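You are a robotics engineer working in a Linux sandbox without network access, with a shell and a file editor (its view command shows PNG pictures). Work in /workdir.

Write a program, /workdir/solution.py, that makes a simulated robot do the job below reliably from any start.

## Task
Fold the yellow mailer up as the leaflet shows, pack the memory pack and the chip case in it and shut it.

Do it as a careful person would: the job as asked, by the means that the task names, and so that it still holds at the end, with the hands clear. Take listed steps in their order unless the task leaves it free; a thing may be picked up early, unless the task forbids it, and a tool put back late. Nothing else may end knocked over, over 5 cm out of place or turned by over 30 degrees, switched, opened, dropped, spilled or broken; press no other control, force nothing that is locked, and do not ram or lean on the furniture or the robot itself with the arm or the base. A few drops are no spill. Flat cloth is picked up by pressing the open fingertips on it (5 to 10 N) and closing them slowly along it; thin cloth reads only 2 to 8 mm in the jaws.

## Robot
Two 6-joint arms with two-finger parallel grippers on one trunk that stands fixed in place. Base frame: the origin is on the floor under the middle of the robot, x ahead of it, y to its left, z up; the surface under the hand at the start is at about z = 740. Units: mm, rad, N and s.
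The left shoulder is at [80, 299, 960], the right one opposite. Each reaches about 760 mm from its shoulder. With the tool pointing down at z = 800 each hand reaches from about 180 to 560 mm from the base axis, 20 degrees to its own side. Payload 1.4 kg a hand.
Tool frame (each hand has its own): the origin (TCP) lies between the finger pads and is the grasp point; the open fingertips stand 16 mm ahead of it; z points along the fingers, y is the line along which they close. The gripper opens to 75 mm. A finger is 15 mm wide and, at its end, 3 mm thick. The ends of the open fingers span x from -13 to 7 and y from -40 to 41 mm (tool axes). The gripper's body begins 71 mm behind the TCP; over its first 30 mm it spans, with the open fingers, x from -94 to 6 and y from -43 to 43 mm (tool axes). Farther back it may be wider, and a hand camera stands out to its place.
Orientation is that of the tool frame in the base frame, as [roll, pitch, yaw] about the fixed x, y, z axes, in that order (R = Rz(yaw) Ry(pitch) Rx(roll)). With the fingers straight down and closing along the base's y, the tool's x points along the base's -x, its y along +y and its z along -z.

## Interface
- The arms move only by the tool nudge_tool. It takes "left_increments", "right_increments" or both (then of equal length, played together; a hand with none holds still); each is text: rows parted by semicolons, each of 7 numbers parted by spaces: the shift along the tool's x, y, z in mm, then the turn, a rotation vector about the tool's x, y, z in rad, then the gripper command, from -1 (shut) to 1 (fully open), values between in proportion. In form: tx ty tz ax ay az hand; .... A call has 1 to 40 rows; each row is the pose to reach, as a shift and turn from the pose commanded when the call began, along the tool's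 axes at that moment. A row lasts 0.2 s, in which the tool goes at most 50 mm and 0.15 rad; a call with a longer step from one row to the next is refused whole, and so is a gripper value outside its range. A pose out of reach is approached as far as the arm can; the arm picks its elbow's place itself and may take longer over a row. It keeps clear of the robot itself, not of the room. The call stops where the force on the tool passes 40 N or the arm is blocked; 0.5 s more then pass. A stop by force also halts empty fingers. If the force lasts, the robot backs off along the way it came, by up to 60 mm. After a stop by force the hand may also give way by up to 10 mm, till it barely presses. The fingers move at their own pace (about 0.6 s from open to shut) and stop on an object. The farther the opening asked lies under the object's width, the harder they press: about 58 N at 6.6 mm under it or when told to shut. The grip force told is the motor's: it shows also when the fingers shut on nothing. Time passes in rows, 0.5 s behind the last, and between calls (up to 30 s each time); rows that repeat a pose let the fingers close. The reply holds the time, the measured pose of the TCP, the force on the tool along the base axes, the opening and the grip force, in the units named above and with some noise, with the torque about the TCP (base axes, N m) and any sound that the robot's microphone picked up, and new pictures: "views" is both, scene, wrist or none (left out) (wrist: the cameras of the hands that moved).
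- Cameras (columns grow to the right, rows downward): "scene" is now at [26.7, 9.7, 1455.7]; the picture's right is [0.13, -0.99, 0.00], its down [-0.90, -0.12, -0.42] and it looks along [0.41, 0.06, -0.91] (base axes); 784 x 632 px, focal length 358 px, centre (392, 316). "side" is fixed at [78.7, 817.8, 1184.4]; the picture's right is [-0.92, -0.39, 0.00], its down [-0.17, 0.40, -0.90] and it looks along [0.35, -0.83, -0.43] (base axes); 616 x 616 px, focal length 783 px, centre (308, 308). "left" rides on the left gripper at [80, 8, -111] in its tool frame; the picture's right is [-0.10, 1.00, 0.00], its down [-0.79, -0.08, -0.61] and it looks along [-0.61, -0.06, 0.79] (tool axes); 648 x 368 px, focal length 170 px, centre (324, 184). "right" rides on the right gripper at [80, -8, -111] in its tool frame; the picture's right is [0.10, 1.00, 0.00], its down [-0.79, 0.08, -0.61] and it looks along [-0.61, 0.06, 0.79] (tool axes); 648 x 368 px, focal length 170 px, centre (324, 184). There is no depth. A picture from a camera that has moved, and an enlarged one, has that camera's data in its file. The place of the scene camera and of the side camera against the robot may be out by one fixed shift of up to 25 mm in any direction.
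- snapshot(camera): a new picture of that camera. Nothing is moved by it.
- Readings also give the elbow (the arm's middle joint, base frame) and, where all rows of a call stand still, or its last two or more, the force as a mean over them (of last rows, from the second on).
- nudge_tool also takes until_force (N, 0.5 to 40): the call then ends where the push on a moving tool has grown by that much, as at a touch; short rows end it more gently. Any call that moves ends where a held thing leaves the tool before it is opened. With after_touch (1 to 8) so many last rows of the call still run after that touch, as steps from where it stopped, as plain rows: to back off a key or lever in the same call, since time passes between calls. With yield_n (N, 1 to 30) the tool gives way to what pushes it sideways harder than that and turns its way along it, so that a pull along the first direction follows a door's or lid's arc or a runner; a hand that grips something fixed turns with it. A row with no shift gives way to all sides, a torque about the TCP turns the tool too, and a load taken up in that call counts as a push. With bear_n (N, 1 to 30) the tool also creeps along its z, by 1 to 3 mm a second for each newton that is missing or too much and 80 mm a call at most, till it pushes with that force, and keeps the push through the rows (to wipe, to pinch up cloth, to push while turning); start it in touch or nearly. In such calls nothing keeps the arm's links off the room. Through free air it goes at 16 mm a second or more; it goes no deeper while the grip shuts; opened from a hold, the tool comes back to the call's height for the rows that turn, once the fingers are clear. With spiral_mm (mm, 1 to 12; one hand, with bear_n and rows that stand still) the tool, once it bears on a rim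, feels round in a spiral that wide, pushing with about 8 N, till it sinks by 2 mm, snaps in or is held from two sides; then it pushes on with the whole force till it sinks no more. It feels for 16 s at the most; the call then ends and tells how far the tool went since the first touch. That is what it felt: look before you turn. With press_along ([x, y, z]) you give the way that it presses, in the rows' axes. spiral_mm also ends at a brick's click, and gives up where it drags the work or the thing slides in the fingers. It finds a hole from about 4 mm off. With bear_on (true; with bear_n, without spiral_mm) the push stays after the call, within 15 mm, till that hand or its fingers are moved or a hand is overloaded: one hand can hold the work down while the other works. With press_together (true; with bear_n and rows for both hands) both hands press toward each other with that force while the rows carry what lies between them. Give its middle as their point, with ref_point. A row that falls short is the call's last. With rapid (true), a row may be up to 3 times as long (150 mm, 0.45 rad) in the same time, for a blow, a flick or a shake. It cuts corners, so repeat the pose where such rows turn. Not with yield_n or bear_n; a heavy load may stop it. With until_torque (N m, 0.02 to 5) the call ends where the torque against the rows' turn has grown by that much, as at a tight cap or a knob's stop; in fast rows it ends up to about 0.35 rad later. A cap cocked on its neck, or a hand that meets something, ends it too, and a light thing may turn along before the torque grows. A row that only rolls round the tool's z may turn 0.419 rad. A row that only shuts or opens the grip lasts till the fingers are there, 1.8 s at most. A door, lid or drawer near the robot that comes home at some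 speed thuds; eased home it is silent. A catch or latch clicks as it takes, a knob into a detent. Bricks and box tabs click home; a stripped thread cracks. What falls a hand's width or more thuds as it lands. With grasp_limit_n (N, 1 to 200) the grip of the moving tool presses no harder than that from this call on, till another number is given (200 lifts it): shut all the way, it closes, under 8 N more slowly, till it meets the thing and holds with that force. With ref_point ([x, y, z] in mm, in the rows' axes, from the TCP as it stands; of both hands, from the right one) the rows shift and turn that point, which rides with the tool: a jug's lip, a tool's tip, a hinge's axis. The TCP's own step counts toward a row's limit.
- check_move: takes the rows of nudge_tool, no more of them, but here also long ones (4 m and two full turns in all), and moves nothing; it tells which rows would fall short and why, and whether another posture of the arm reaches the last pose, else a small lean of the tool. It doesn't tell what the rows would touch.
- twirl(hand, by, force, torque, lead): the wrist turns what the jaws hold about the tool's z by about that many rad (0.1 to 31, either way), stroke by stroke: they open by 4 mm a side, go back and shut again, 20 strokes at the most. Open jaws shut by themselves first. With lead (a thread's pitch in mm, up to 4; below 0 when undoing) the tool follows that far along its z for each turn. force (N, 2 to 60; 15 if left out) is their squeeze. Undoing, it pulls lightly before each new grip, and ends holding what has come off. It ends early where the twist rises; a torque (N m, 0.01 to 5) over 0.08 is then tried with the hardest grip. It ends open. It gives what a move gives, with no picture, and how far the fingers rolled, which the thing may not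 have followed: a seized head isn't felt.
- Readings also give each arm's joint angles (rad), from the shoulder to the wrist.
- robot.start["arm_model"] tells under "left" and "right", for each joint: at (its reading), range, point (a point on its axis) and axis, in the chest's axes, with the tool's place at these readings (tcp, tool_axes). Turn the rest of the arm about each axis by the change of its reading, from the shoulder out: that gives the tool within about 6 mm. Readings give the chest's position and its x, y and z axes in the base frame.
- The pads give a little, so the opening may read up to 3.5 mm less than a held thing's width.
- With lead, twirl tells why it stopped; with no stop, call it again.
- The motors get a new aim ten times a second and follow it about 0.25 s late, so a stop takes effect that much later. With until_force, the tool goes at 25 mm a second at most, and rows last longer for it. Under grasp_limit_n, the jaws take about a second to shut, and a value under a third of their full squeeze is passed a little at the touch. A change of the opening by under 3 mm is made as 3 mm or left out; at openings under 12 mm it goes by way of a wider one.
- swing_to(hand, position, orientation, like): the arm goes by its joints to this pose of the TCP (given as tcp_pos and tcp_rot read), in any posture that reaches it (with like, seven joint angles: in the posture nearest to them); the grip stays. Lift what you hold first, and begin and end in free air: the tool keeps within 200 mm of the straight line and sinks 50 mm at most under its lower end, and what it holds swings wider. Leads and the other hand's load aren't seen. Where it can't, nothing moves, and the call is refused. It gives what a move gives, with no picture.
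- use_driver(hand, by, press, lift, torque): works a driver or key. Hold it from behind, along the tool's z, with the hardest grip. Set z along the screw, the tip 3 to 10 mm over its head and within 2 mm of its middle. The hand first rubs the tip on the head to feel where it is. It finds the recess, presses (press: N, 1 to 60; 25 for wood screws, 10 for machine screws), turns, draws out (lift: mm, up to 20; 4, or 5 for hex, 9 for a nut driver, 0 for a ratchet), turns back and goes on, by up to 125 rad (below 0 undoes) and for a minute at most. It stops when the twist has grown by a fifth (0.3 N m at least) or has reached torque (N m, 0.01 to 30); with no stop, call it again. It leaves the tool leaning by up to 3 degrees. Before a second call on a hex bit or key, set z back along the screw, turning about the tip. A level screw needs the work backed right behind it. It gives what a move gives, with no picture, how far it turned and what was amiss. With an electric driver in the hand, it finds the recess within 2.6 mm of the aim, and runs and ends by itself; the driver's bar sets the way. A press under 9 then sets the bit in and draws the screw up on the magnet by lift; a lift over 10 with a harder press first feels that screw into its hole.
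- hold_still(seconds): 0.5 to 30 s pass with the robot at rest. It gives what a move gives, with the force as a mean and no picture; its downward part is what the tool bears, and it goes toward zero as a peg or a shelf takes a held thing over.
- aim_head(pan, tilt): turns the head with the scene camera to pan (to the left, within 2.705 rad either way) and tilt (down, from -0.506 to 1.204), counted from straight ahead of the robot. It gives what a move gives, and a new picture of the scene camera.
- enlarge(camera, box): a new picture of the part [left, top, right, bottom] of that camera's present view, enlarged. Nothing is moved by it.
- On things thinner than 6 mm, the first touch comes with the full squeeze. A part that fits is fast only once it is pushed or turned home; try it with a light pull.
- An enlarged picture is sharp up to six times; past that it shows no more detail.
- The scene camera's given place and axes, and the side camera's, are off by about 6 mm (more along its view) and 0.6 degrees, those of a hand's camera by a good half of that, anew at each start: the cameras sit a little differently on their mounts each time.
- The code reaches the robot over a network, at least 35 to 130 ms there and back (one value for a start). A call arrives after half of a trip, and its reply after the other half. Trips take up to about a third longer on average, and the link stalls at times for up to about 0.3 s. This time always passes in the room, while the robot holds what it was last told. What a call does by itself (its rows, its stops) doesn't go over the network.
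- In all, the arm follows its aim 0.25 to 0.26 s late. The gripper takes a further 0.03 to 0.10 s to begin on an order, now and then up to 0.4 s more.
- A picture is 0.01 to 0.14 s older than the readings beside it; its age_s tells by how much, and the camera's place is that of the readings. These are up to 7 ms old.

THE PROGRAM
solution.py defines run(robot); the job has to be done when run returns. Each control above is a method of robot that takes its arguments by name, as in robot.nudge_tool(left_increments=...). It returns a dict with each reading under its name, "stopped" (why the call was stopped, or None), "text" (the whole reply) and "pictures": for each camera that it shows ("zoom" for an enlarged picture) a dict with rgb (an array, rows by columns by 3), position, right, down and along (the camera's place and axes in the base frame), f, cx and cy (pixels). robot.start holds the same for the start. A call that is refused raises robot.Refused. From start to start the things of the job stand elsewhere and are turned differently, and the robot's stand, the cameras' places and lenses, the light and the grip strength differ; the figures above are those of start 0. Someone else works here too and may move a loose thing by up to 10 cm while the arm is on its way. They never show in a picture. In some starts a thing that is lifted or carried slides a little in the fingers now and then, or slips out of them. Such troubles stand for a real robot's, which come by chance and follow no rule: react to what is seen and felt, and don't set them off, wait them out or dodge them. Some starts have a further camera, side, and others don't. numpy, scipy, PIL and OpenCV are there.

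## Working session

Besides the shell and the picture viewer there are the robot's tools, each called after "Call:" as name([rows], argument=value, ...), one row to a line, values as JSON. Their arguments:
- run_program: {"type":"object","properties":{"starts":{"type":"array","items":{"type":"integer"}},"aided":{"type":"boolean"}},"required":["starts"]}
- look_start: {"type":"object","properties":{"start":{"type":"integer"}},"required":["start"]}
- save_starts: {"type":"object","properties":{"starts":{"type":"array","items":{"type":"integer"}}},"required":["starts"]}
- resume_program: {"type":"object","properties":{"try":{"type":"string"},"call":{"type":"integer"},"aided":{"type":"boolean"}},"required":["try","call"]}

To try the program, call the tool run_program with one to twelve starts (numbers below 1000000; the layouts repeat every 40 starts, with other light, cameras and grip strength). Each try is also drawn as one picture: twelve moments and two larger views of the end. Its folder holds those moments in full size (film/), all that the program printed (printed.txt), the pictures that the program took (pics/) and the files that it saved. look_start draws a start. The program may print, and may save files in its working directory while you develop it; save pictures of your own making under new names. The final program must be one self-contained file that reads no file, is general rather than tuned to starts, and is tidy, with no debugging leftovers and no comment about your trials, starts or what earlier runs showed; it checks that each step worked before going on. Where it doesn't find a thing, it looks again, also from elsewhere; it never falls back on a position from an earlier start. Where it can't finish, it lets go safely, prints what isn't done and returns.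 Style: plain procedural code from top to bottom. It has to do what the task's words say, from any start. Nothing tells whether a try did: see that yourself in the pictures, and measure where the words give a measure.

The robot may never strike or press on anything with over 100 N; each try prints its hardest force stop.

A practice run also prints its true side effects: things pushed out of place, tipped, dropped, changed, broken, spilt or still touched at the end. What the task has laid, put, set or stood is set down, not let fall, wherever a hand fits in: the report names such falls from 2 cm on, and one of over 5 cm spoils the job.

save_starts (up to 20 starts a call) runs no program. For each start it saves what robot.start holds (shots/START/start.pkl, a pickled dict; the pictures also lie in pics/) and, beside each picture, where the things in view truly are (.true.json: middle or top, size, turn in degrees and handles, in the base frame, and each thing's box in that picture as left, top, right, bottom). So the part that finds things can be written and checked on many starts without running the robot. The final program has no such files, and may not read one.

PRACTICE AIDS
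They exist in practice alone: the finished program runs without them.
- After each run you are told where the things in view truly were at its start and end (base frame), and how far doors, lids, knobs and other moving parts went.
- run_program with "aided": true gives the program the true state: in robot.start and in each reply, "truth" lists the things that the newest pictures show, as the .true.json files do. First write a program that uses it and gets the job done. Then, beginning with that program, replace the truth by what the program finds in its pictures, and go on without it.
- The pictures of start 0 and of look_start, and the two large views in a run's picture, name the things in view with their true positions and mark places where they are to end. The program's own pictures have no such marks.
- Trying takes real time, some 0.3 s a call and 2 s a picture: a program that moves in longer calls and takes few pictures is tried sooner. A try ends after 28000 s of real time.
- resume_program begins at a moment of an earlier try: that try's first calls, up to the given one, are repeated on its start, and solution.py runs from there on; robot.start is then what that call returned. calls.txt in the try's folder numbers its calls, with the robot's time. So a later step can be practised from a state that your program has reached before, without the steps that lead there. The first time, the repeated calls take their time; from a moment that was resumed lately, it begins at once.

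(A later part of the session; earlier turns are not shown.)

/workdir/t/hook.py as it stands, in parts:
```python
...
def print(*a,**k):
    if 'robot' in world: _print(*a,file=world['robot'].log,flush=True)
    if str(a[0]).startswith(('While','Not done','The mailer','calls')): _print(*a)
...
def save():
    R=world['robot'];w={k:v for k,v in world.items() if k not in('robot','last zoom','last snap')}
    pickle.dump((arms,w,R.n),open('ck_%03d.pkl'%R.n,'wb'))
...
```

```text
truly, parts that move: yellow mailer right wall top turns from 90 (shut) to 0 (open) degrees: -0 at the start, -0.1 to 94.6 on the way, 93.8 at the end; yellow mailer right inner wall turns from 90 (shut) to 0 (open) degrees: -0 at the start, -0 to 111.4 on the way, 85.5 at the end; yellow mailer right outer wall turns from 90 (shut) to 0 (open) degrees: -0 at the start, -0.1 to 90.4 on the way, 89.5 at the end; yellow mailer right front ear turns from 90 (shut) to 0 (open) degrees: -0 at the start, -21.1 to 159.6 on the way, 89.4 at the end; yellow mailer right back ear turns from 90 (shut) to 0 (open) degrees: 0 at the start, -34.3 to 157.3 on the way, 89.5 at the end; yellow mailer left wall top turns from 90 (shut) to 0 (open) degrees: -0 at the start, -0 to 93.7 on the way, 92.5 at the end; yellow mailer left inner wall turns from 90 (shut) to 0 (open) degrees: -0 at the start, -0.1 to 111.8 on the way, 86.8 at the end; yellow mailer left outer wall turns from 90 (shut) to 0 (open) degrees: -0 at the start, -0.1 to 90.5 on the way, 89.5 at the end
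The mailer is folded, packed and shut.

start 226: the program ran to its end; ended at 1088 s after 506 calls; force stops 0; side effects: none; picture: runs/130_start226/film.png
truly, at the start (base frame, mm): yellow mailer middle [327.0, 150.0, 741.0], turned -109.0 degrees; memory pack middle [334.0, 447.0, 748.0], turned 77.0 degrees; yellow mailer inside top [331.0, 149.0, 743.0], turned -109.0 degrees; chip case middle [373.0, -185.0, 748.0], turned -8.0 degrees; yellow mailer right inner wall middle [266.0, -25.0, 741.0], turned to -0.0 degrees (shut 90.0, open 0.0); yellow mailer right wall top middle [277.0, 5.0, 741.0], turned to -0.0 degrees (shut 90.0, open 0.0); yellow mailer right outer wall middle [288.0, 36.0, 741.0], turned to -0.0 degrees (shut 90.0, open 0.0); yellow mailer right back ear middle [366.0, 20.0, 741.0], turned to 0.0 degrees (shut 90.0, open 0.0); yellow mailer right front ear middle [216.0, 73.0, 741.0], turned to -0.0 degrees (shut 90.0, open 0.0); yellow mailer left front ear middle [289.0, 280.0, 741.0], turned to -0.0 degrees (shut 90.0, open 0.0); yellow mailer right lid wing middle [446.0, 2.0, 741.0], turned to 0.0 degrees (shut 90.0, open 0.0); yellow mailer left outer wall middle [367.0, 264.0, 741.0], turned to -0.0 degrees (shut 90.0, open 0.0); yellow mailer back wall middle [404.0, 123.0, 741.0], turned to -0.0 degrees (shut 90.0, open 0.0); yellow mailer left wall top middle [378.0, 295.0, 741.0], turned to -0.0 degrees (shut 90.0, open 0.0); yellow mailer front wall middle [251.0, 177.0, 741.0], turned to 0.0 degrees (shut 90.0, open 0.0); yellow mailer left inner wall middle [389.0, 325.0, 741.0], turned to -0.0 degrees (shut 90.0, open 0.0)
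truly, at the end (base frame, mm): yellow mailer middle [381.0, -2.0, 741.0], turned -92.0 degrees; memory pack middle [389.0, 2.0, 751.0], turned -90.0 degrees; yellow mailer inside top [385.0, -2.0, 743.0], turned -92.0 degrees; chip case middle [393.0, -1.0, 767.0], turned -1.0 degrees; yellow mailer right wall top middle [378.0, -89.0, 800.0], turned to 92.2 degrees (shut 90.0, open 0.0); yellow mailer left wall top middle [383.0, 86.0, 800.0], turned to 93.4 degrees (shut 90.0, open 0.0); yellow mailer right front ear middle [349.0, -88.0, 770.0], turned to 89.4 degrees (shut 90.0, open 0.0); yellow mailer left front ear middle [354.0, 87.0, 770.0], turned to 89.4 degrees (shut 90.0, open 0.0); yellow mailer right outer wall middle [378.0, -93.0, 771.0], turned to 89.5 degrees (shut 90.0, open 0.0); yellow mailer left outer wall middle [383.0, 89.0, 771.0], turned to 89.5 degrees (shut 90.0, open 0.0); yellow mailer right lid wing middle [378.0, -81.0, 780.0], turned to 88.9 degrees (shut 90.0, open 0.0); yellow mailer right inner wall middle [378.0, -85.0, 772.0], turned to 87.1 degrees (shut 90.0, open 0.0); yellow mailer left lid wing middle [383.0, 78.0, 780.0], turned to 88.9 degrees (shut 90.0, open 0.0); yellow mailer left inner wall middle [383.0, 82.0, 771.0], turned to 85.9 degrees (shut 90.0, open 0.0); yellow mailer right back ear middle [407.0, -90.0, 769.0], turned to 89.5 degrees (shut 90.0, open 0.0); yellow mailer left back ear middle [411.0, 85.0, 769.0], turned to 89.5 degrees (shut 90.0, open 0.0)
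truly, parts that move: yellow mailer right inner wall turns from 90 (shut) to 0 (open) degrees: -0 at the start, -0.1 to 110.6 on the way, 87.1 at the end; yellow mailer right wall top turns from 90 (shut) to 0 (open) degrees: -0 at the start, -0.4 to 93.3 on the way, 92.2 at the end; yellow mailer right outer wall turns from 90 (shut) to 0 (open) degrees: -0 at the start, -0.1 to 90.4 on the way, 89.5 at the end; yellow mailer right back ear turns from 90 (shut) to 0 (open) degrees: 0 at the start, -36.3 to 159 on the way, 89.5 at the end; yellow mailer right front ear turns from 90 (shut) to 0 (open) degrees: -0 at the start, -24.3 to 155.5 on the way, 89.4 at the end; yellow mailer left front ear turns from 90 (shut) to 0 (open) degrees: -0 at the start, -24.3 to 160.6 on the way, 89.4 at the end; yellow mailer right lid wing turns from 90 (shut) to 0 (open) degrees: 0 at the start, 0 to 153.6 on the way, 88.9 at the end; yellow mailer left outer wall turns from 90 (shut) to 0 (open) degrees: -0 at the start, -0.2 to 90.5 on the way, 89.5 at the end
The mailer is folded, packed and shut.

start 227: the program ran to its end; ended at 1085 s after 499 calls; force stops 0; side effects: none; picture: runs/130_start227/film.png
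truly, at the start (base frame, mm): yellow mailer middle [357.0, 89.0, 741.0], turned -107.0 degrees; memory pack middle [404.0, 425.0, 748.0], turned -83.0 degrees; yellow mailer inside top [361.0, 88.0, 743.0], turned -107.0 degrees; chip case middle [474.0, -203.0, 748.0], turned 35.0 degrees; yellow mailer left wall top middle [402.0, 236.0, 741.0], turned to -0.0 degrees (shut 90.0, open 0.0); yellow mailer left inner wall middle [412.0, 266.0, 741.0], turned to -0.0 degrees (shut 90.0, open 0.0); yellow mailer left outer wall middle [393.0, 204.0, 741.0], turned to -0.0 degrees (shut 90.0, open 0.0); yellow mailer left front ear middle [314.0, 217.0, 741.0], turned to -0.0 degrees (shut 90.0, open 0.0); yellow mailer left back ear middle [466.0, 171.0, 741.0], turned to 0.0 degrees (shut 90.0, open 0.0); yellow mailer front wall middle [280.0, 113.0, 741.0], turned to 0.0 degrees (shut 90.0, open 0.0); yellow mailer back wall middle [435.0, 65.0, 741.0], turned to -0.0 degrees (shut 90.0, open 0.0); yellow mailer left lid wing middle [541.0, 139.0, 741.0], turned to 0.0 degrees (shut 90.0, open 0.0); yellow mailer lid middle [511.0, 42.0, 741.0], turned to -0.0 degrees (shut 90.0, open 0.0); yellow mailer right front ear middle [249.0, 7.0, 741.0], turned to -0.0 degrees (shut 90.0, open 0.0); yellow mailer right outer wall middle [322.0, -26.0, 741.0], turned to -0.0 degrees (shut 90.0, open 0.0); yellow mailer right back ear middle [401.0, -39.0, 741.0], turned to 0.0 degrees (shut 90.0, open 0.0)
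truly, at the end (base frame, mm): yellow mailer middle [384.0, 2.0, 741.0], turned -91.0 degrees; memory pack middle [393.0, 0.0, 751.0], turned 87.0 degrees; yellow mailer inside top [388.0, 2.0, 743.0], turned -91.0 degrees; chip case middle [387.0, 5.0, 767.0], turned -2.0 degrees; yellow mailer right wall top middle [382.0, -85.0, 800.0], turned to 92.2 degrees (shut 90.0, open 0.0); yellow mailer left wall top middle [386.0, 90.0, 800.0], turned to 92.8 degrees (shut 90.0, open 0.0); yellow mailer right front ear middle [353.0, -85.0, 770.0], turned to 89.4 degrees (shut 90.0, open 0.0); yellow mailer left front ear middle [357.0, 91.0, 770.0], turned to 89.4 degrees (shut 90.0, open 0.0); yellow mailer right outer wall middle [382.0, -89.0, 771.0], turned to 89.5 degrees (shut 90.0, open 0.0); yellow mailer left outer wall middle [386.0, 93.0, 771.0], turned to 89.5 degrees (shut 90.0, open 0.0); yellow mailer right inner wall middle [383.0, -81.0, 772.0], turned to 87.1 degrees (shut 90.0, open 0.0); yellow mailer right lid wing middle [384.0, -77.0, 777.0], turned to 89.0 degrees (shut 90.0, open 0.0); yellow mailer left inner wall middle [386.0, 86.0, 772.0], turned to 86.5 degrees (shut 90.0, open 0.0); yellow mailer left lid wing middle [387.0, 82.0, 777.0], turned to 89.0 degrees (shut 90.0, open 0.0); yellow mailer right back ear middle [411.0, -86.0, 769.0], turned to 89.5 degrees (shut 90.0, open 0.0); yellow mailer left back ear middle [414.0, 90.0, 769.0], turned to 89.5 degrees (shut 90.0, open 0.0)
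truly, parts that move: yellow mailer left wall top turns from 90 (shut) to 0 (open) degrees: -0 at the start, -0 to 93.7 on the way, 92.8 at the end; yellow mailer left inner wall turns from 90 (shut) to 0 (open) degrees: -0 at the start, -0 to 111.3 on the way, 86.5 at the end; yellow mailer left outer wall turns from 90 (shut) to 0 (open) degrees: -0 at the start, -0.1 to 90.5 on the way, 89.5 at the end; yellow mailer left front ear turns from 90 (shut) to 0 (open) degrees: -0 at the start, -21.7 to 156.7 on the way, 89.4 at the end; yellow mailer left back ear turns from 90 (shut) to 0 (open) degrees: 0 at the start, -36.5 to 160.6 on the way, 89.5 at the end; yellow mailer front wall turns from 90 (shut) to 0 (open) degrees: 0 at the start, -4.7 to 146.3 on the way, 89.1 at the end; yellow mailer back wall turns from 90 (shut) to 0 (open) degrees: -0 at the start, -0 to 150.8 on the way, 91.3 at the end; yellow mailer left lid wing turns from 90 (shut) to 0 (open) degrees: 0 at the start, -4.1 to 151.1 on the way, 89 at the end
The mailer is folded, packed and shut.

start 228: the program ran to its end; ended at 1008 s after 460 calls; force stops 0; side effects: none; picture: runs/130_start228/film.png
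truly, at the start (base frame, mm): yellow mailer middle [391.0, 20.0, 741.0], turned -77.0 degrees; memory pack middle [348.0, 392.0, 748.0], turned -86.0 degrees; yellow mailer inside top [395.0, 21.0, 743.0], turned -77.0 degrees; chip case middle [412.0, -278.0, 748.0], turned -31.0 degrees; yellow mailer left wall top middle [356.0, 169.0, 741.0], turned to -0.0 degrees (shut 90.0, open 0.0); yellow mailer left inner wall middle [348.0, 200.0, 741.0], turned to -0.0 degrees (shut 90.0, open 0.0); yellow mailer left outer wall middle [363.0, 137.0, 741.0], turned to -0.0 degrees (shut 90.0, open 0.0); yellow mailer left back ear middle [443.0, 145.0, 741.0], turned to 0.0 degrees (shut 90.0, open 0.0); yellow mailer left front ear middle [288.0, 108.0, 741.0], turned to -0.0 degrees (shut 90.0, open 0.0); yellow mailer right front ear middle [339.0, -106.0, 741.0], turned to -0.0 degrees (shut 90.0, open 0.0); yellow mailer left lid wing middle [524.0, 155.0, 741.0], turned to 0.0 degrees (shut 90.0, open 0.0); yellow mailer right outer wall middle [419.0, -97.0, 741.0], turned to -0.0 degrees (shut 90.0, open 0.0); yellow mailer back wall middle [470.0, 39.0, 741.0], turned to -0.0 degrees (shut 90.0, open 0.0); yellow mailer right wall top middle [427.0, -129.0, 741.0], turned to -0.0 degrees (shut 90.0, open 0.0); yellow mailer front wall middle [313.0, 1.0, 741.0], turned to 0.0 degrees (shut 90.0, open 0.0); yellow mailer right inner wall middle [434.0, -160.0, 741.0], turned to -0.0 degrees (shut 90.0, open 0.0)
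truly, at the end (base frame, mm): yellow mailer middle [384.0, 2.0, 741.0], turned -92.0 degrees; memory pack middle [393.0, -2.0, 751.0], turned 87.0 degrees; yellow mailer inside top [388.0, 2.0, 743.0], turned -92.0 degrees; chip case middle [387.0, 0.0, 767.0], turned 0.0 degrees; yellow mailer left wall top middle [387.0, 90.0, 800.0], turned to 91.9 degrees (shut 90.0, open 0.0); yellow mailer left front ear middle [357.0, 90.0, 770.0], turned to 89.4 degrees (shut 90.0, open 0.0); yellow mailer right wall top middle [382.0, -86.0, 800.0], turned to 92.3 degrees (shut 90.0, open 0.0); yellow mailer right front ear middle [352.0, -85.0, 770.0], turned to 89.4 degrees (shut 90.0, open 0.0); yellow mailer left outer wall middle [387.0, 93.0, 771.0], turned to 89.5 degrees (shut 90.0, open 0.0); yellow mailer right outer wall middle [382.0, -89.0, 771.0], turned to 89.5 degrees (shut 90.0, open 0.0); yellow mailer left inner wall middle [387.0, 86.0, 772.0], turned to 87.4 degrees (shut 90.0, open 0.0); yellow mailer left lid wing middle [388.0, 82.0, 777.0], turned to 89.0 degrees (shut 90.0, open 0.0); yellow mailer right inner wall middle [382.0, -82.0, 772.0], turned to 87.0 degrees (shut 90.0, open 0.0); yellow mailer right lid wing middle [383.0, -78.0, 777.0], turned to 89.2 degrees (shut 90.0, open 0.0); yellow mailer left back ear middle [415.0, 89.0, 769.0], turned to 89.5 degrees (shut 90.0, open 0.0); yellow mailer right back ear middle [410.0, -86.0, 769.0], turned to 89.5 degrees (shut 90.0, open 0.0)
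truly, parts that move: yellow mailer left wall top turns from 90 (shut) to 0 (open) degrees: -0 at the start, -0 to 92.9 on the way, 91.9 at the end; yellow mailer left inner wall turns from 90 (shut) to 0 (open) degrees: -0 at the start, -0 to 110.9 on the way, 87.4 at the end; yellow mailer left outer wall turns from 90 (shut) to 0 (open) degrees: -0 at the start, -0.1 to 90.5 on the way, 89.5 at the end; yellow mailer left back ear turns from 90 (shut) to 0 (open) degrees: 0 at the start, -34.2 to 161.1 on the way, 89.5 at the end; yellow mailer left front ear turns from 90 (shut) to 0 (open) degrees: -0 at the start, -19 to 157.5 on the way, 89.4 at the end; yellow mailer right front ear turns from 90 (shut) to 0 (open) degrees: -0 at the start, -19 to 153.6 on the way, 89.4 at the end; yellow mailer left lid wing turns from 90 (shut) to 0 (open) degrees: 0 at the start, 0 to 149.6 on the way, 89 at the end; yellow mailer right outer wall turns from 90 (shut) to 0 (open) degrees: -0 at the start, -0.1 to 90.4 on the way, 89.5 at the end
The mailer is folded, packed and shut.

start 229: the program ran to its end; ended at 1160 s after 536 calls; force stops 0; side effects: none; picture: runs/130_start229/film.png
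truly, at the start (base frame, mm): yellow mailer middle [355.0, 157.0, 741.0], turned -106.0 degrees; memory pack middle [277.0, 406.0, 748.0], turned 27.0 degrees; yellow mailer inside top [359.0, 156.0, 743.0], turned -106.0 degrees; chip case middle [331.0, -278.0, 748.0], turned 4.0 degrees; yellow mailer left front ear middle [310.0, 285.0, 741.0], turned to -0.0 degrees (shut 90.0, open 0.0); yellow mailer front wall middle [278.0, 180.0, 741.0], turned to 0.0 degrees (shut 90.0, open 0.0); yellow mailer left outer wall middle [389.0, 273.0, 741.0], turned to -0.0 degrees (shut 90.0, open 0.0); yellow mailer left wall top middle [398.0, 305.0, 741.0], turned to -0.0 degrees (shut 90.0, open 0.0); yellow mailer left inner wall middle [407.0, 335.0, 741.0], turned to -0.0 degrees (shut 90.0, open 0.0); yellow mailer left back ear middle [463.0, 241.0, 741.0], turned to 0.0 degrees (shut 90.0, open 0.0); yellow mailer back wall middle [433.0, 135.0, 741.0], turned to -0.0 degrees (shut 90.0, open 0.0); yellow mailer right front ear middle [248.0, 74.0, 741.0], turned to -0.0 degrees (shut 90.0, open 0.0); yellow mailer right outer wall middle [321.0, 42.0, 741.0], turned to -0.0 degrees (shut 90.0, open 0.0); yellow mailer left lid wing middle [538.0, 209.0, 741.0], turned to 0.0 degrees (shut 90.0, open 0.0); yellow mailer right wall top middle [312.0, 10.0, 741.0], turned to -0.0 degrees (shut 90.0, open 0.0); yellow mailer right back ear middle [401.0, 30.0, 741.0], turned to 0.0 degrees (shut 90.0, open 0.0)
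truly, at the end (base frame, mm): yellow mailer middle [388.0, -2.0, 741.0], turned -90.0 degrees; memory pack middle [396.0, -6.0, 751.0], turned -92.0 degrees; yellow mailer inside top [392.0, -2.0, 743.0], turned -90.0 degrees; chip case middle [397.0, -2.0, 767.0], turned -1.0 degrees; yellow mailer right wall top middle [388.0, -89.0, 800.0], turned to 93.8 degrees (shut 90.0, open 0.0); yellow mailer right front ear middle [358.0, -89.0, 770.0], turned to 89.5 degrees (shut 90.0, open 0.0); yellow mailer left wall top middle [388.0, 86.0, 800.0], turned to 93.6 degrees (shut 90.0, open 0.0); yellow mailer left front ear middle [359.0, 86.0, 770.0], turned to 89.5 degrees (shut 90.0, open 0.0); yellow mailer right outer wall middle [388.0, -93.0, 771.0], turned to 89.5 degrees (shut 90.0, open 0.0); yellow mailer left outer wall middle [388.0, 89.0, 771.0], turned to 89.5 degrees (shut 90.0, open 0.0); yellow mailer right inner wall middle [388.0, -86.0, 771.0], turned to 85.5 degrees (shut 90.0, open 0.0); yellow mailer right lid wing middle [389.0, -81.0, 777.0], turned to 90.3 degrees (shut 90.0, open 0.0); yellow mailer left inner wall middle [388.0, 82.0, 771.0], turned to 85.7 degrees (shut 90.0, open 0.0); yellow mailer left lid wing middle [389.0, 78.0, 777.0], turned to 89.0 degrees (shut 90.0, open 0.0); yellow mailer right back ear middle [416.0, -89.0, 769.0], turned to 89.5 degrees (shut 90.0, open 0.0); yellow mailer left back ear middle [417.0, 86.0, 769.0], turned to 89.5 degrees (shut 90.0, open 0.0)
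truly, parts that move: yellow mailer left front ear turns from 90 (shut) to 0 (open) degrees: -0 at the start, -19.5 to 158.2 on the way, 89.5 at the end; yellow mailer front wall turns from 90 (shut) to 0 (open) degrees: 0 at the start, -5.2 to 145.5 on the way, 89.1 at the end; yellow mailer left outer wall turns from 90 (shut) to 0 (open) degrees: -0 at the start, -0.1 to 90.5 on the way, 89.5 at the end; yellow mailer left wall top turns from 90 (shut) to 0 (open) degrees: -0 at the start, -0 to 94.9 on the way, 93.6 at the end; yellow mailer left inner wall turns from 90 (shut) to 0 (open) degrees: -0 at the start, -0.1 to 111.6 on the way, 85.7 at the end; yellow mailer left back ear turns from 90 (shut) to 0 (open) degrees: 0 at the start, -33 to 159.4 on the way, 89.5 at the end; yellow mailer back wall turns from 90 (shut) to 0 (open) degrees: -0 at the start, -0.1 to 149.8 on the way, 91.3 at the end; yellow mailer right front ear turns from 90 (shut) to 0 (open) degrees: -0 at the start, -19.5 to 158.6 on the way, 89.5 at the end
The mailer is folded, packed and shut.

start 230: the program ran to its end; ended at 1083 s after 501 calls; force stops 0; side effects: none; picture: runs/130_start230/film.png
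truly, at the start (base frame, mm): yellow mailer middle [411.0, 12.0, 741.0], turned -91.0 degrees; memory pack middle [436.0, 406.0, 748.0], turned -146.0 degrees; yellow mailer inside top [415.0, 12.0, 743.0], turned -91.0 degrees; chip case middle [517.0, -214.0, 748.0], turned 15.0 degrees; yellow mailer left inner wall middle [414.0, 198.0, 741.0], turned to -0.0 degrees (shut 90.0, open 0.0); yellow mailer left front ear middle [333.0, 123.0, 741.0], turned to -0.0 degrees (shut 90.0, open 0.0); yellow mailer left wall top middle [413.0, 166.0, 741.0], turned to -0.0 degrees (shut 90.0, open 0.0); yellow mailer left outer wall middle [413.0, 133.0, 741.0], turned to -0.0 degrees (shut 90.0, open 0.0); yellow mailer left back ear middle [492.0, 121.0, 741.0], turned to 0.0 degrees (shut 90.0, open 0.0); yellow mailer front wall middle [330.0, 14.0, 741.0], turned to 0.0 degrees (shut 90.0, open 0.0); yellow mailer back wall middle [492.0, 11.0, 741.0], turned to -0.0 degrees (shut 90.0, open 0.0); yellow mailer left lid wing middle [573.0, 111.0, 741.0], turned to 0.0 degrees (shut 90.0, open 0.0); yellow mailer right front ear middle [330.0, -96.0, 741.0], turned to -0.0 degrees (shut 90.0, open 0.0); yellow mailer right inner wall middle [408.0, -173.0, 741.0], turned to -0.0 degrees (shut 90.0, open 0.0); yellow mailer lid middle [571.0, 10.0, 741.0], turned to -0.0 degrees (shut 90.0, open 0.0); yellow mailer right outer wall middle [409.0, -108.0, 741.0], turned to -0.0 degrees (shut 90.0, open 0.0)
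truly, at the end (base frame, mm): yellow mailer middle [384.0, -3.0, 741.0], turned -90.0 degrees; memory pack middle [393.0, -4.0, 751.0], turned 88.0 degrees; yellow mailer inside top [388.0, -3.0, 743.0], turned -90.0 degrees; chip case middle [389.0, -3.0, 767.0], turned 0.0 degrees; yellow mailer left wall top middle [384.0, 85.0, 800.0], turned to 94.0 degrees (shut 90.0, open 0.0); yellow mailer left front ear middle [355.0, 85.0, 770.0], turned to 89.4 degrees (shut 90.0, open 0.0); yellow mailer right wall top middle [385.0, -90.0, 800.0], turned to 92.4 degrees (shut 90.0, open 0.0); yellow mailer right front ear middle [355.0, -90.0, 770.0], turned to 89.4 degrees (shut 90.0, open 0.0); yellow mailer left outer wall middle [384.0, 88.0, 771.0], turned to 89.6 degrees (shut 90.0, open 0.0); yellow mailer left inner wall middle [384.0, 81.0, 771.0], turned to 85.2 degrees (shut 90.0, open 0.0); yellow mailer right outer wall middle [385.0, -94.0, 771.0], turned to 89.5 degrees (shut 90.0, open 0.0); yellow mailer left lid wing middle [385.0, 77.0, 777.0], turned to 89.0 degrees (shut 90.0, open 0.0); yellow mailer right inner wall middle [385.0, -87.0, 772.0], turned to 86.9 degrees (shut 90.0, open 0.0); yellow mailer right lid wing middle [386.0, -83.0, 777.0], turned to 89.0 degrees (shut 90.0, open 0.0); yellow mailer left back ear middle [412.0, 85.0, 769.0], turned to 89.5 degrees (shut 90.0, open 0.0); yellow mailer right back ear middle [413.0, -90.0, 769.0], turned to 89.5 degrees (shut 90.0, open 0.0)
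truly, parts that move: yellow mailer left inner wall turns from 90 (shut) to 0 (open) degrees: -0 at the start, -0.1 to 110.8 on the way, 85.2 at the end; yellow mailer left front ear turns from 90 (shut) to 0 (open) degrees: -0 at the start, -22.9 to 157.8 on the way, 89.4 at the end; yellow mailer left wall top turns from 90 (shut) to 0 (open) degrees: -0 at the start, -0 to 94.8 on the way, 94 at the end; yellow mailer left outer wall turns from 90 (shut) to 0 (open) degrees: -0 at the start, -0.2 to 90.5 on the way, 89.6 at the end; yellow mailer left back ear turns from 90 (shut) to 0 (open) degrees: 0 at the start, -33.8 to 161.4 on the way, 89.5 at the end; yellow mailer front wall turns from 90 (shut) to 0 (open) degrees: 0 at the start, -4.6 to 146.8 on the way, 89.1 at the end; yellow mailer back wall turns from 90 (shut) to 0 (open) degrees: -0 at the start, -0 to 150.1 on the way, 91.3 at the end; yellow mailer left lid wing turns from 90 (shut) to 0 (open) degrees: 0 at the start, 0 to 149.5 on the way, 89 at the end
The mailer is folded, packed and shut.

start 231: the program ran to its end; ended at 1062 s after 489 calls; force stops 0; side effects: none; picture: runs/130_start231/film.png
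truly, at the start (base frame, mm): yellow mailer middle [380.0, 116.0, 741.0], turned -77.0 degrees; memory pack middle [376.0, 422.0, 748.0], turned -43.0 degrees; yellow mailer inside top [384.0, 116.0, 743.0], turned -77.0 degrees; chip case middle [448.0, -167.0, 748.0], turned -14.0 degrees; yellow mailer right front ear middle [327.0, -10.0, 741.0], turned to -0.0 degrees (shut 90.0, open 0.0); yellow mailer front wall middle [301.0, 97.0, 741.0], turned to 0.0 degrees (shut 90.0, open 0.0); yellow mailer right outer wall middle [407.0, -2.0, 741.0], turned to -0.0 degrees (shut 90.0, open 0.0); yellow mailer right wall top middle [415.0, -34.0, 741.0], turned to -0.0 degrees (shut 90.0, open 0.0); yellow mailer right inner wall middle [422.0, -65.0, 741.0], turned to -0.0 degrees (shut 90.0, open 0.0); yellow mailer left front ear middle [277.0, 204.0, 741.0], turned to -0.0 degrees (shut 90.0, open 0.0); yellow mailer right back ear middle [482.0, 27.0, 741.0], turned to 0.0 degrees (shut 90.0, open 0.0); yellow mailer back wall middle [459.0, 134.0, 741.0], turned to -0.0 degrees (shut 90.0, open 0.0); yellow mailer left outer wall middle [352.0, 233.0, 741.0], turned to -0.0 degrees (shut 90.0, open 0.0); yellow mailer left wall top middle [345.0, 265.0, 741.0], turned to -0.0 degrees (shut 90.0, open 0.0); yellow mailer right lid wing middle [559.0, 54.0, 741.0], turned to 0.0 degrees (shut 90.0, open 0.0); yellow mailer left back ear middle [432.0, 241.0, 741.0], turned to 0.0 degrees (shut 90.0, open 0.0)
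truly, at the end (base frame, mm): yellow mailer middle [378.0, 4.0, 741.0], turned -90.0 degrees; memory pack middle [386.0, 7.0, 751.0], turned -91.0 degrees; yellow mailer inside top [382.0, 4.0, 743.0], turned -90.0 degrees; chip case middle [386.0, 4.0, 767.0], turned 0.0 degrees; yellow mailer right wall top middle [378.0, -83.0, 800.0], turned to 93.5 degrees (shut 90.0, open 0.0); yellow mailer left wall top middle [379.0, 92.0, 800.0], turned to 92.8 degrees (shut 90.0, open 0.0); yellow mailer right front ear middle [348.0, -83.0, 770.0], turned to 89.4 degrees (shut 90.0, open 0.0); yellow mailer left front ear middle [349.0, 92.0, 770.0], turned to 89.4 degrees (shut 90.0, open 0.0); yellow mailer right outer wall middle [378.0, -87.0, 771.0], turned to 89.5 degrees (shut 90.0, open 0.0); yellow mailer left outer wall middle [379.0, 95.0, 771.0], turned to 89.5 degrees (shut 90.0, open 0.0); yellow mailer right inner wall middle [378.0, -79.0, 771.0], turned to 85.8 degrees (shut 90.0, open 0.0); yellow mailer left inner wall middle [379.0, 88.0, 772.0], turned to 86.5 degrees (shut 90.0, open 0.0); yellow mailer right lid wing middle [379.0, -74.0, 777.0], turned to 91.7 degrees (shut 90.0, open 0.0); yellow mailer left lid wing middle [380.0, 84.0, 777.0], turned to 89.0 degrees (shut 90.0, open 0.0); yellow mailer right back ear middle [406.0, -83.0, 769.0], turned to 89.5 degrees (shut 90.0, open 0.0); yellow mailer left back ear middle [407.0, 92.0, 769.0], turned to 89.5 degrees (shut 90.0, open 0.0)
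truly, parts that move: yellow mailer right front ear turns from 90 (shut) to 0 (open) degrees: -0 at the start, -22.2 to 154.5 on the way, 89.4 at the end; yellow mailer front wall turns from 90 (shut) to 0 (open) degrees: 0 at the start, -4.7 to 146.6 on the way, 89.2 at the end; yellow mailer right outer wall turns from 90 (shut) to 0 (open) degrees: -0 at the start, -0.3 to 90.4 on the way, 89.5 at the end; yellow mailer right wall top turns from 90 (shut) to 0 (open) degrees: -0 at the start, -0.2 to 94.2 on the way, 93.5 at the end; yellow mailer right inner wall turns from 90 (shut) to 0 (open) degrees: -0 at the start, -0.2 to 110.5 on the way, 85.8 at the end; yellow mailer left front ear turns from 90 (shut) to 0 (open) degrees: -0 at the start, -22.2 to 159.8 on the way, 89.4 at the end; yellow mailer right back ear turns from 90 (shut) to 0 (open) degrees: 0 at the start, -37.3 to 156.4 on the way, 89.5 at the end; yellow mailer back wall turns from 90 (shut) to 0 (open) degrees: -0 at the start, -0.1 to 151 on the way, 91.2 at the end
The mailer is folded, packed and shut.
```

View /workdir/runs/130_start226/film.png

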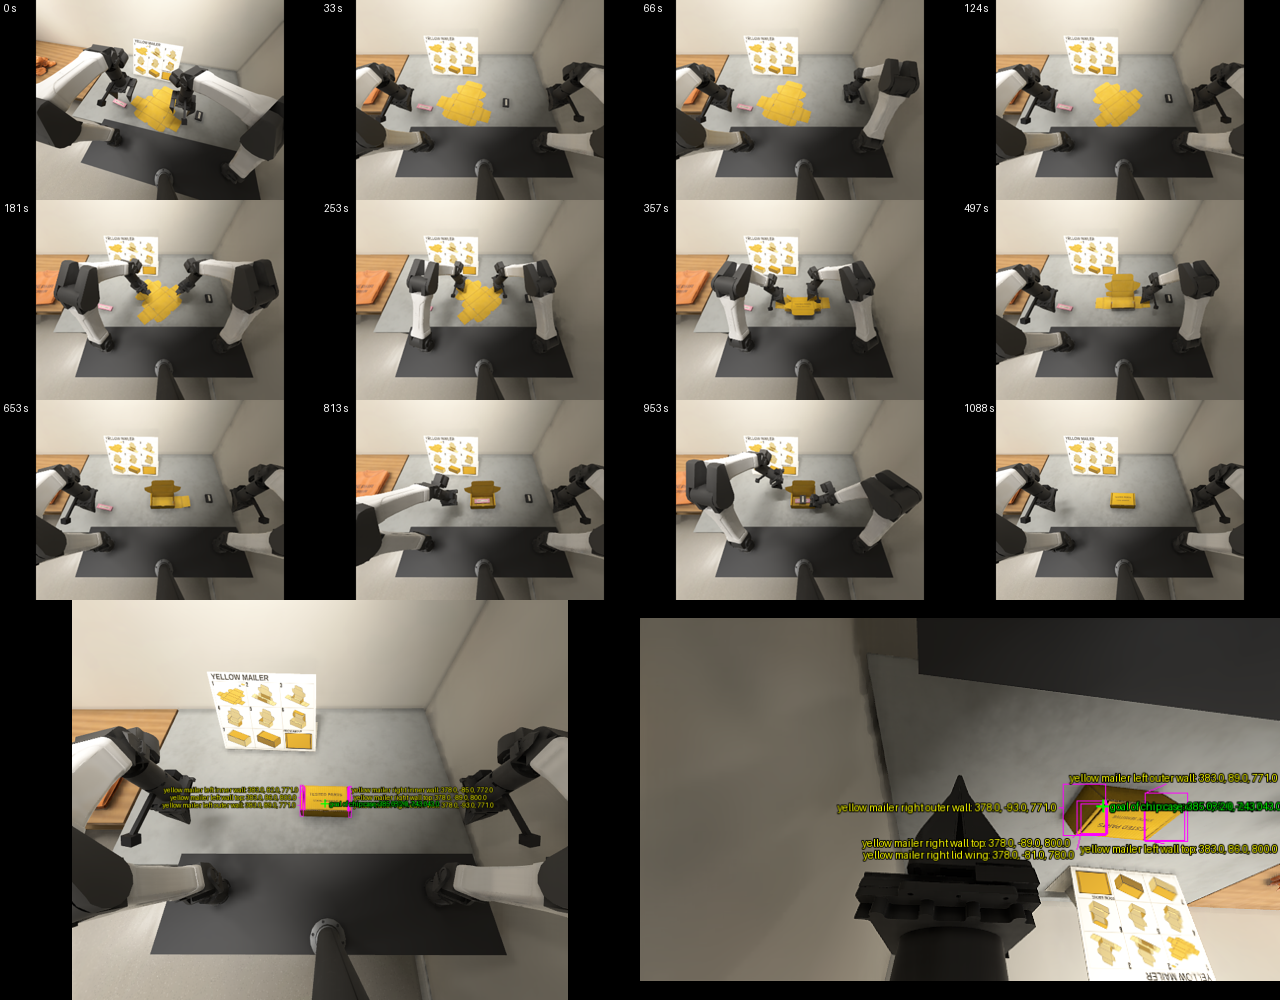

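```bash
cd /workdir; cp solution.py dev/final_v3.py; ls runs/130_start226 runs/130_start226/film; ls runs/130_start226/pics | tail -12; tail -30 runs/130_start226/calls.txt | cut -c1-200; cat src/f_steps.py | sed -n '/def .*lid\|def .*wing\|def .*tuck/,$p' | head -300
```

```text
runs/130_start226:
calls.txt
film
film.png
pics
printed.txt
solution.py

runs/130_start226/film:
00_0s.png
01_33s.png
02_66s.png
03_124s.png
04_181s.png
05_253s.png
06_357s.png
07_497s.png
08_653s.png
09_813s.png
10_953s.png
11_1088s.png
455_zoom.json
455_zoom.png
456_zoom.json
456_zoom.png
487_zoom.json
487_zoom.png
517_zoom.json
517_zoom.png
535_zoom.json
535_zoom.png
563_zoom.json
563_zoom.png
477 1026.2 s nudge_tool
478 1032.0 s nudge_tool
479 1032.0 s enlarge
480 1039.0 s swing_to
481 1039.8 s swing_to
482 1044.6 s nudge_tool
483 1046.8 s nudge_tool
484 1048.0 s nudge_tool
485 1049.1 s nudge_tool
486 1050.3 s nudge_tool
487 1051.3 s nudge_tool
488 1052.8 s nudge_tool
489 1057.3 s hold_still
490 1058.3 s nudge_tool
491 1059.3 s nudge_tool
492 1060.8 s nudge_tool
493 1061.5 s nudge_tool
494 1062.7 s nudge_tool
495 1064.2 s nudge_tool
496 1064.9 s nudge_tool
497 1066.1 s nudge_tool
498 1067.3 s nudge_tool
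499 1068.7 s nudge_tool
500 1070.0 s nudge_tool
501 1071.4 s nudge_tool
502 1073.6 s nudge_tool
503 1080.1 s hold_still
504 1082.9 s nudge_tool
505 1087.7 s nudge_tool
506 1087.8 s enlarge
def lid_angle():
    """How far the lid leans forward from upright."""
    return world["folds"]["back"] + world["folds"]["lid"] - 90


def fold_wing(hand):
    """Pinch a wing of the lid and turn it forward, then push it on far inward with the outer finger."""
    def wing(angle, jaws=0, finger=0, force=0):
        turn = min(angle, 88)
        inward = bearing(-angle - 90)
        point = LID_CREASE + [79.2, 0, 61] + 38 * bearing(-angle) - abs(finger) * (1.4 + (angle - turn) / 17) * inward
        return stance(hand, point, leaning(40, -turn, -turn), force * inward, jaws, finger)

    now = max(0, world["folds"][hand + " wing"])
    hold_front(OTHER[hand])
    go(OTHER[hand], [front_pinch(OTHER[hand], 0, 7)], 40)
    approach(hand, drawn_back(wing(now, 44), 40), (90, -30, 10), (0, 0, 0))
    go(hand, [wing(now, 44)], 60)
    grip(hand, 0)
    if arms[hand]["gap"] < 0.5:
        raise Trouble("the wing was missed")
    go(hand, [wing(angle) for angle in range(13, 89, 15) if angle > now], 80)
    wait(1)
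    go(hand, [wing(88, 24, -1, 1.5)], 20)
    go(hand, [wing(angle, 24, -1, force) for angle, force in ((102, 1.8), (120, 2.2), (137, 2.7), (152, 3.2))], 40)
    wait(4)
    go(hand, [wing(angle, 24, -1) for angle in (135, 115, 95, 80)] + [drawn_back(wing(80, 24, -1), 45)], 80)
    leave(hand, (100, 0, 0))
    let_go_front(OTHER[hand])


def fold_tuck(hand):
    """Pinch the tuck flap and bend it forward."""
    def pinch(lid, angle, along=33, force=0, jaws=0):
        point = LID_CREASE + 99.8 * ray(-V, 90 - lid) + along * ray(-V, 90 - angle) + 25 * U
        return stance(hand, point, spin(np.radians(angle) * U) @ leaning(22, 0, 0), force * (0.1 * V - 0.9 * UP), jaws)

    lid = lid_angle()
    now = max(0, lid + world["folds"]["tuck"])
    approach(hand, pinch(lid, now, jaws=60), (170, -20, 0), (110, 0, 0), (0, 0, 0))
    settle(hand)
    grip(hand, 0)
    if arms[hand]["gap"] < 0.5:
        raise Trouble("the tuck flap was missed")
    go(hand, [pinch(8, angle, force=5) for angle in (max(now, 10), 25, 45, 65, 80) if angle >= now], 60)
    wait(3)
    go(hand, [pinch(8, 66, force=3), pinch(8, 50)], 60)
    grip(hand, 40)
    go(hand, [pinch(8, 50, 75, jaws=40)])
    leave(hand, (130, -10, 0))


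def astride_tuck(hand, lid, tuck, along, forward=0, down=0, jaws=None):
    """One finger on the tuck flap, this far along it, and the other behind the lid; the hand tilts with the lid."""
    tilt = max(0, lid - 30)
    ridge = LID_CREASE + 99.8 * ray(-V, 90 - lid) + 1.4 / np.cos(np.radians(tuck / 2)) * ray(-V, 180 - lid - tuck / 2)
    slope, bend = np.radians([lid - tilt, lid - tilt + tuck])
    jaws = jaws or along * np.cos(bend) * (np.tan(bend) - np.tan(slope))
    point = ridge + along * ray(-V, 90 - lid - tuck) + 15 * U + jaws / 2 * ray(V, tilt) + 1.5 * ray(-V, 90 - tilt)
    return stance(hand, point, spin(np.radians(tilt) * U) @ leaning(22, 0, 0), forward * V - down * UP, jaws)


def on_lid(hand, lid, force, tilt=0, jaws=44):
    """The rear finger on top of the lid."""
    point = LID_CREASE + 70 * ray(-V, 90 - lid) + 1.4 * ray(V, lid) + 15 * U + 1.5 * ray(-V, 90 - tilt)
    axes = spin(np.radians(tilt) * U) @ leaning(22, 0, 0)
    return stance(hand, point - jaws / 2 * ray(V, tilt), axes, -force * ray(V, lid), jaws)


def lower_upright_lid(hand):
    """With open jaws astride its crease, bend the tuck flap in and bring the lid down till the flap is inside."""
    approach(hand, astride_tuck(hand, 5, 42, 33, jaws=38), (130, -10, 30), (30, -10, 33), (0, 0, 12))
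    steps = [(6, 50, 0.3, 1), (9, 65, 1, 3), (12, 85, 2, 4.5), (14, 102, 2.3, 5)]
    follow({hand: [astride_tuck(hand, lid, tuck, 33, forward, down, 38) for lid, tuck, forward, down in steps]})
    drop_trim(hand)
    go(hand, [astride_tuck(hand, 18, 117, 32.5, 0.2, 4)], 60)
    wait(4)
    # The jaws close on the way, as the crease creeps out from between them.
    steps = [(25, 116, 29, 5), (32, 116, 29, 5), (40, 123, 27, 4), (49, 123, 27, 4), (57, 129, 25.5, 4),
             (64, 129, 25.5, 4), (69, 129, 25.5, 4)]
    follow({hand: [astride_tuck(hand, lid, tuck, along, 0, down) for lid, tuck, along, down in steps]})
    ease_onto_lid(hand)


def lower_half_shut_lid(hand):
    """The same for a lid that has sprung back; this pushes the mailer away, so the other hand stands behind it."""
    lid, tuck = lid_angle(), world["folds"]["tuck"]
    pin(OTHER[hand], [10, 60, 0], leaning(46, 10, -60), 10, (150, 0, 80), (15, 12, 35))
    approach(hand, astride_tuck(hand, lid, tuck, 47), (130, -10, 25), (30, -5, 30), (0, 0, 10))
    lid = np.interp(lid, [20, 55], [30, 52])
    steps = [(70, 46, 0.7), (85, 44, 1.7), (100, 41, 2.5), (113, 38, 2.8), (124, 35, 2.5)]
    follow({hand: [astride_tuck(hand, lid, *step, 1.5) for step in steps if step[0] > min(tuck, 100)]}, 40)
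    wait(3)
    follow({hand: [astride_tuck(hand, angle, 124, 32, 1, 2.5) for angle in (40, 49, 57, 63, 67) if angle > lid]})
    ease_onto_lid(hand)
    leave(OTHER[hand], (15, 12, 35), (150, 0, 80))


def ease_onto_lid(hand):
    """Take the front finger off the tuck flap, which the front wall now holds."""
    for step in ((70, 3, 31, 34), (71.5, 3, 23, 39), (73, 3, 15, 44)):
        arms[hand]["trim"] *= 0.5
        go(hand, [on_lid(hand, *step)], 50)
    drop_trim(hand)


def shut_lid(hand):
    if lid_angle() < 20:
        lower_upright_lid(hand)
    elif lid_angle() < 64:
        lower_half_shut_lid(hand)
    else:
        approach(hand, on_lid(hand, lid_angle(), 0), (130, -10, 50), (20, 0, 40), (0, 0, 10))
    go(hand, [on_lid(hand, 82, 4), on_lid(hand, 90, 8)], 40)
    wait(6)
    leave(hand, (20, 0, 50), (150, 0, 80))
```

```bash
cd /workdir; python3 - <<'E'
from PIL import Image
import glob
ims=[]
for s in (226,225,223,227):
    f=sorted(glob.glob(f'runs/130_start{s}/pics/*zoom.png'))[-1]
    im=Image.open(f).convert('RGB'); print(f,im.size); ims.append(im)
w,h=ims[0].size
W=Image.new('RGB',(2*w,2*h))
for i,im in enumerate(ims): W.paste(im.resize((w,h)),((i%2)*w,(i//2)*h))
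W.save('/tmp/ends.png'); print(W.size)
E
cat src/g_run.py
```

```text
runs/130_start226/pics/563_zoom.png (784, 632)
runs/130_start225/pics/574_zoom.png (784, 632)
runs/130_start223/pics/545_zoom.png (784, 632)
runs/130_start227/pics/556_zoom.png (784, 632)
(1568, 1264)


# ---------------------------------------------------------------- the job

def lower_load(hand):
    """Lower what a hand holds till it rests on something, and holds the hand back."""
    try:
        while aim(hand).pose[2, 3] > max(TABLE_Z + 6, tip(hand)[2, 3] - 5):
            go(hand, [raised(aim(hand).pose, -6, 0)], 40)
    except Trouble:
        relax(hand)


def withdraw():
    """Let go of whatever the hands hold or touch and bring them back to rest."""
    relax(*HANDS)
    for hand, arm in arms.items():
        go(hand, [aim(hand)])
        if arm["jaws"] == 0 and arm["gap"] > 30:
            lower_load(hand)
        if arm["gap"] > 0.5:
            grip(hand, min(OPEN, arm["gap"] + 25))
    for hand in sorted(HANDS, key=lambda hand: -tip(hand)[2, 3]):
        here = aim(hand)
        height, aside = here.pose[2, 3] - TABLE_Z, -SIDE[hand] * here.pose[1, 3]
        if aside < 330 or height < 120:
            clear = drawn_back(here, 60)
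            above = raised(clear.pose, max(0, 70 - height), here.jaws)
            outward = pose([0, -SIDE[hand] * np.clip(300 - aside, 0, 130), 0])
            for way in ([clear, above, above._replace(pose=outward @ above.pose)], [clear]):
                try:
                    go(hand, way, 80)
                    break
                except Trouble:
                    relax(hand)
        rest(hand)


def carefully(step, *handled):
    """Do a step, which handles these creases, and look at the outcome."""
    renew_commands()
    try:
        step()
    except (Trouble, world["robot"].Refused) as trouble:
        print("While trying to %s: %s." % (world["doing"], trouble))
        withdraw()
    look(*handled)


def is_astray():
    folds = world["folds"]
    in_place = close(world["box"], WORK, 10 if folds["back"] > 60 else 18, 4)
    return folds["front"] > 35 and folds["lid"] < 20 and not in_place


def attempt(what, step, done, handled=(), tries=3):
    """Repeat a step till it is seen to be done."""
    world["doing"] = what
    for _ in range(tries):
        if is_astray():
            carefully(bring_back)
        carefully(step, *handled)
        if done():
            return
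    raise Trouble("%d tries did not do it" % tries)


def folded(least, *names):
    return lambda: all(world["folds"][name] >= least for name in names)


def flap_end_height(hand):
    return carry(panel_poses(world["folds"])[hand + " inner"], [213 * SIDE[hand], 0, 0])[2]


def is_askew():
    return close(world["box"], ASKEW, 14, 5) and carry(world["box"], BLANK_POINTS)[:, 0].max() < FAR_LIMIT


def slide_blank():
    if not is_askew():
        attempt("slide the mailer to the middle", lambda: drag(ASKEW), is_askew, tries=9)


def get_ready():
    """Find the blank, calibrate the arms on it and bring it to where it is first folded."""
    world["doing"] = "find the mailer and calibrate the arms"
    rest(*HANDS)
    renew_commands()
    find_blank()
    sight_from(VIEWS[:4])
    centre_world()
    # Pressing is safe where the blank shows that there is table.
    world["near limit"] = np.clip(carry(world["box"], BLANK_POINTS)[:, 0].min() + 55, 240, 325)
    for name in ITEMS:
        if in_the_way(name, find_item(name)):
            attempt("put the %s aside" % name, lambda: park(name, find_item(name)),
                    lambda: not in_the_way(name, find_item(name)))
    slide_blank()
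    renew_commands()
    sight_from(VIEWS[4:] + VIEWS[:2])
    attempt("feel the height of the card", touch_blank, lambda: len(arms["right"]["touches"]) >= len(TOUCHES))


def is_rolled(hand):
    folds = world["folds"]
    return folds[hand + " outer"] > 80 and folds[hand + " top"] + folds[hand + " inner"] > 145


def fold_tray():
    walls = ["front", "back"]
    ears = {hand: [hand + " front ear", hand + " back ear"] for hand in HANDS}
    flaps = {hand: [hand + " outer", hand + " top", hand + " inner"] for hand in HANDS}
    attempt("lift the front and the back wall", lambda: start_walls() if is_askew() else drag(ASKEW),
            folded(25, *walls), walls, tries=6)
    attempt("raise the front and the back wall", raise_walls, folded(72, *walls), walls + ears["left"] + ears["right"])
    for hand in ("right", "left"):
        attempt("fold in the %s ears" % hand, lambda: fold_ears(hand), folded(76, *ears[hand]), walls + ears[hand])
    attempt("set the front and the back wall upright", lambda: square_walls("left"), folded(79, *walls), walls)
    attempt("lift the side flaps", lift_flaps, lambda: min(map(flap_end_height, HANDS)) > 12,
            flaps["left"] + flaps["right"])
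    for hand in HANDS:
        attempt("roll the %s side wall" % hand, lambda: roll_wall(hand), lambda: is_rolled(hand), walls + flaps[hand])
        attempt("press the %s side wall home" % hand, lambda: (press_wall if is_rolled(hand) else roll_wall)(hand),
                lambda: is_rolled(hand), flaps[hand])


def fill_and_shut():
    for name in ITEMS:
        attempt("pack the %s" % name, lambda: pack(name), lambda: is_packed(name), tries=4)
    for hand in ("right", "left"):
        attempt("fold the %s wing" % hand, lambda: fold_wing(hand), folded(78, hand + " wing"), ["lid", hand + " wing"])
    attempt("fold the tuck flap", lambda: fold_tuck("right"), folded(12, "tuck"), ["lid", "tuck"])
    attempt("shut the lid", lambda: shut_lid("right"), folded(82, "lid"), ["lid", "tuck"], tries=4)


def run(robot):
    set_up_arms(robot)
    try:
        get_ready()
        fold_tray()
        fill_and_shut()
    except (Trouble, robot.Refused) as trouble:
        print("Not done: could not %s, nor what comes after it: %s." % (world["doing"], trouble))
        try:
            withdraw()
        except (Trouble, robot.Refused) as trouble:
            print("The hands are not back at rest: %s." % trouble)
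        return
    print("The mailer is folded, packed and shut.")
```

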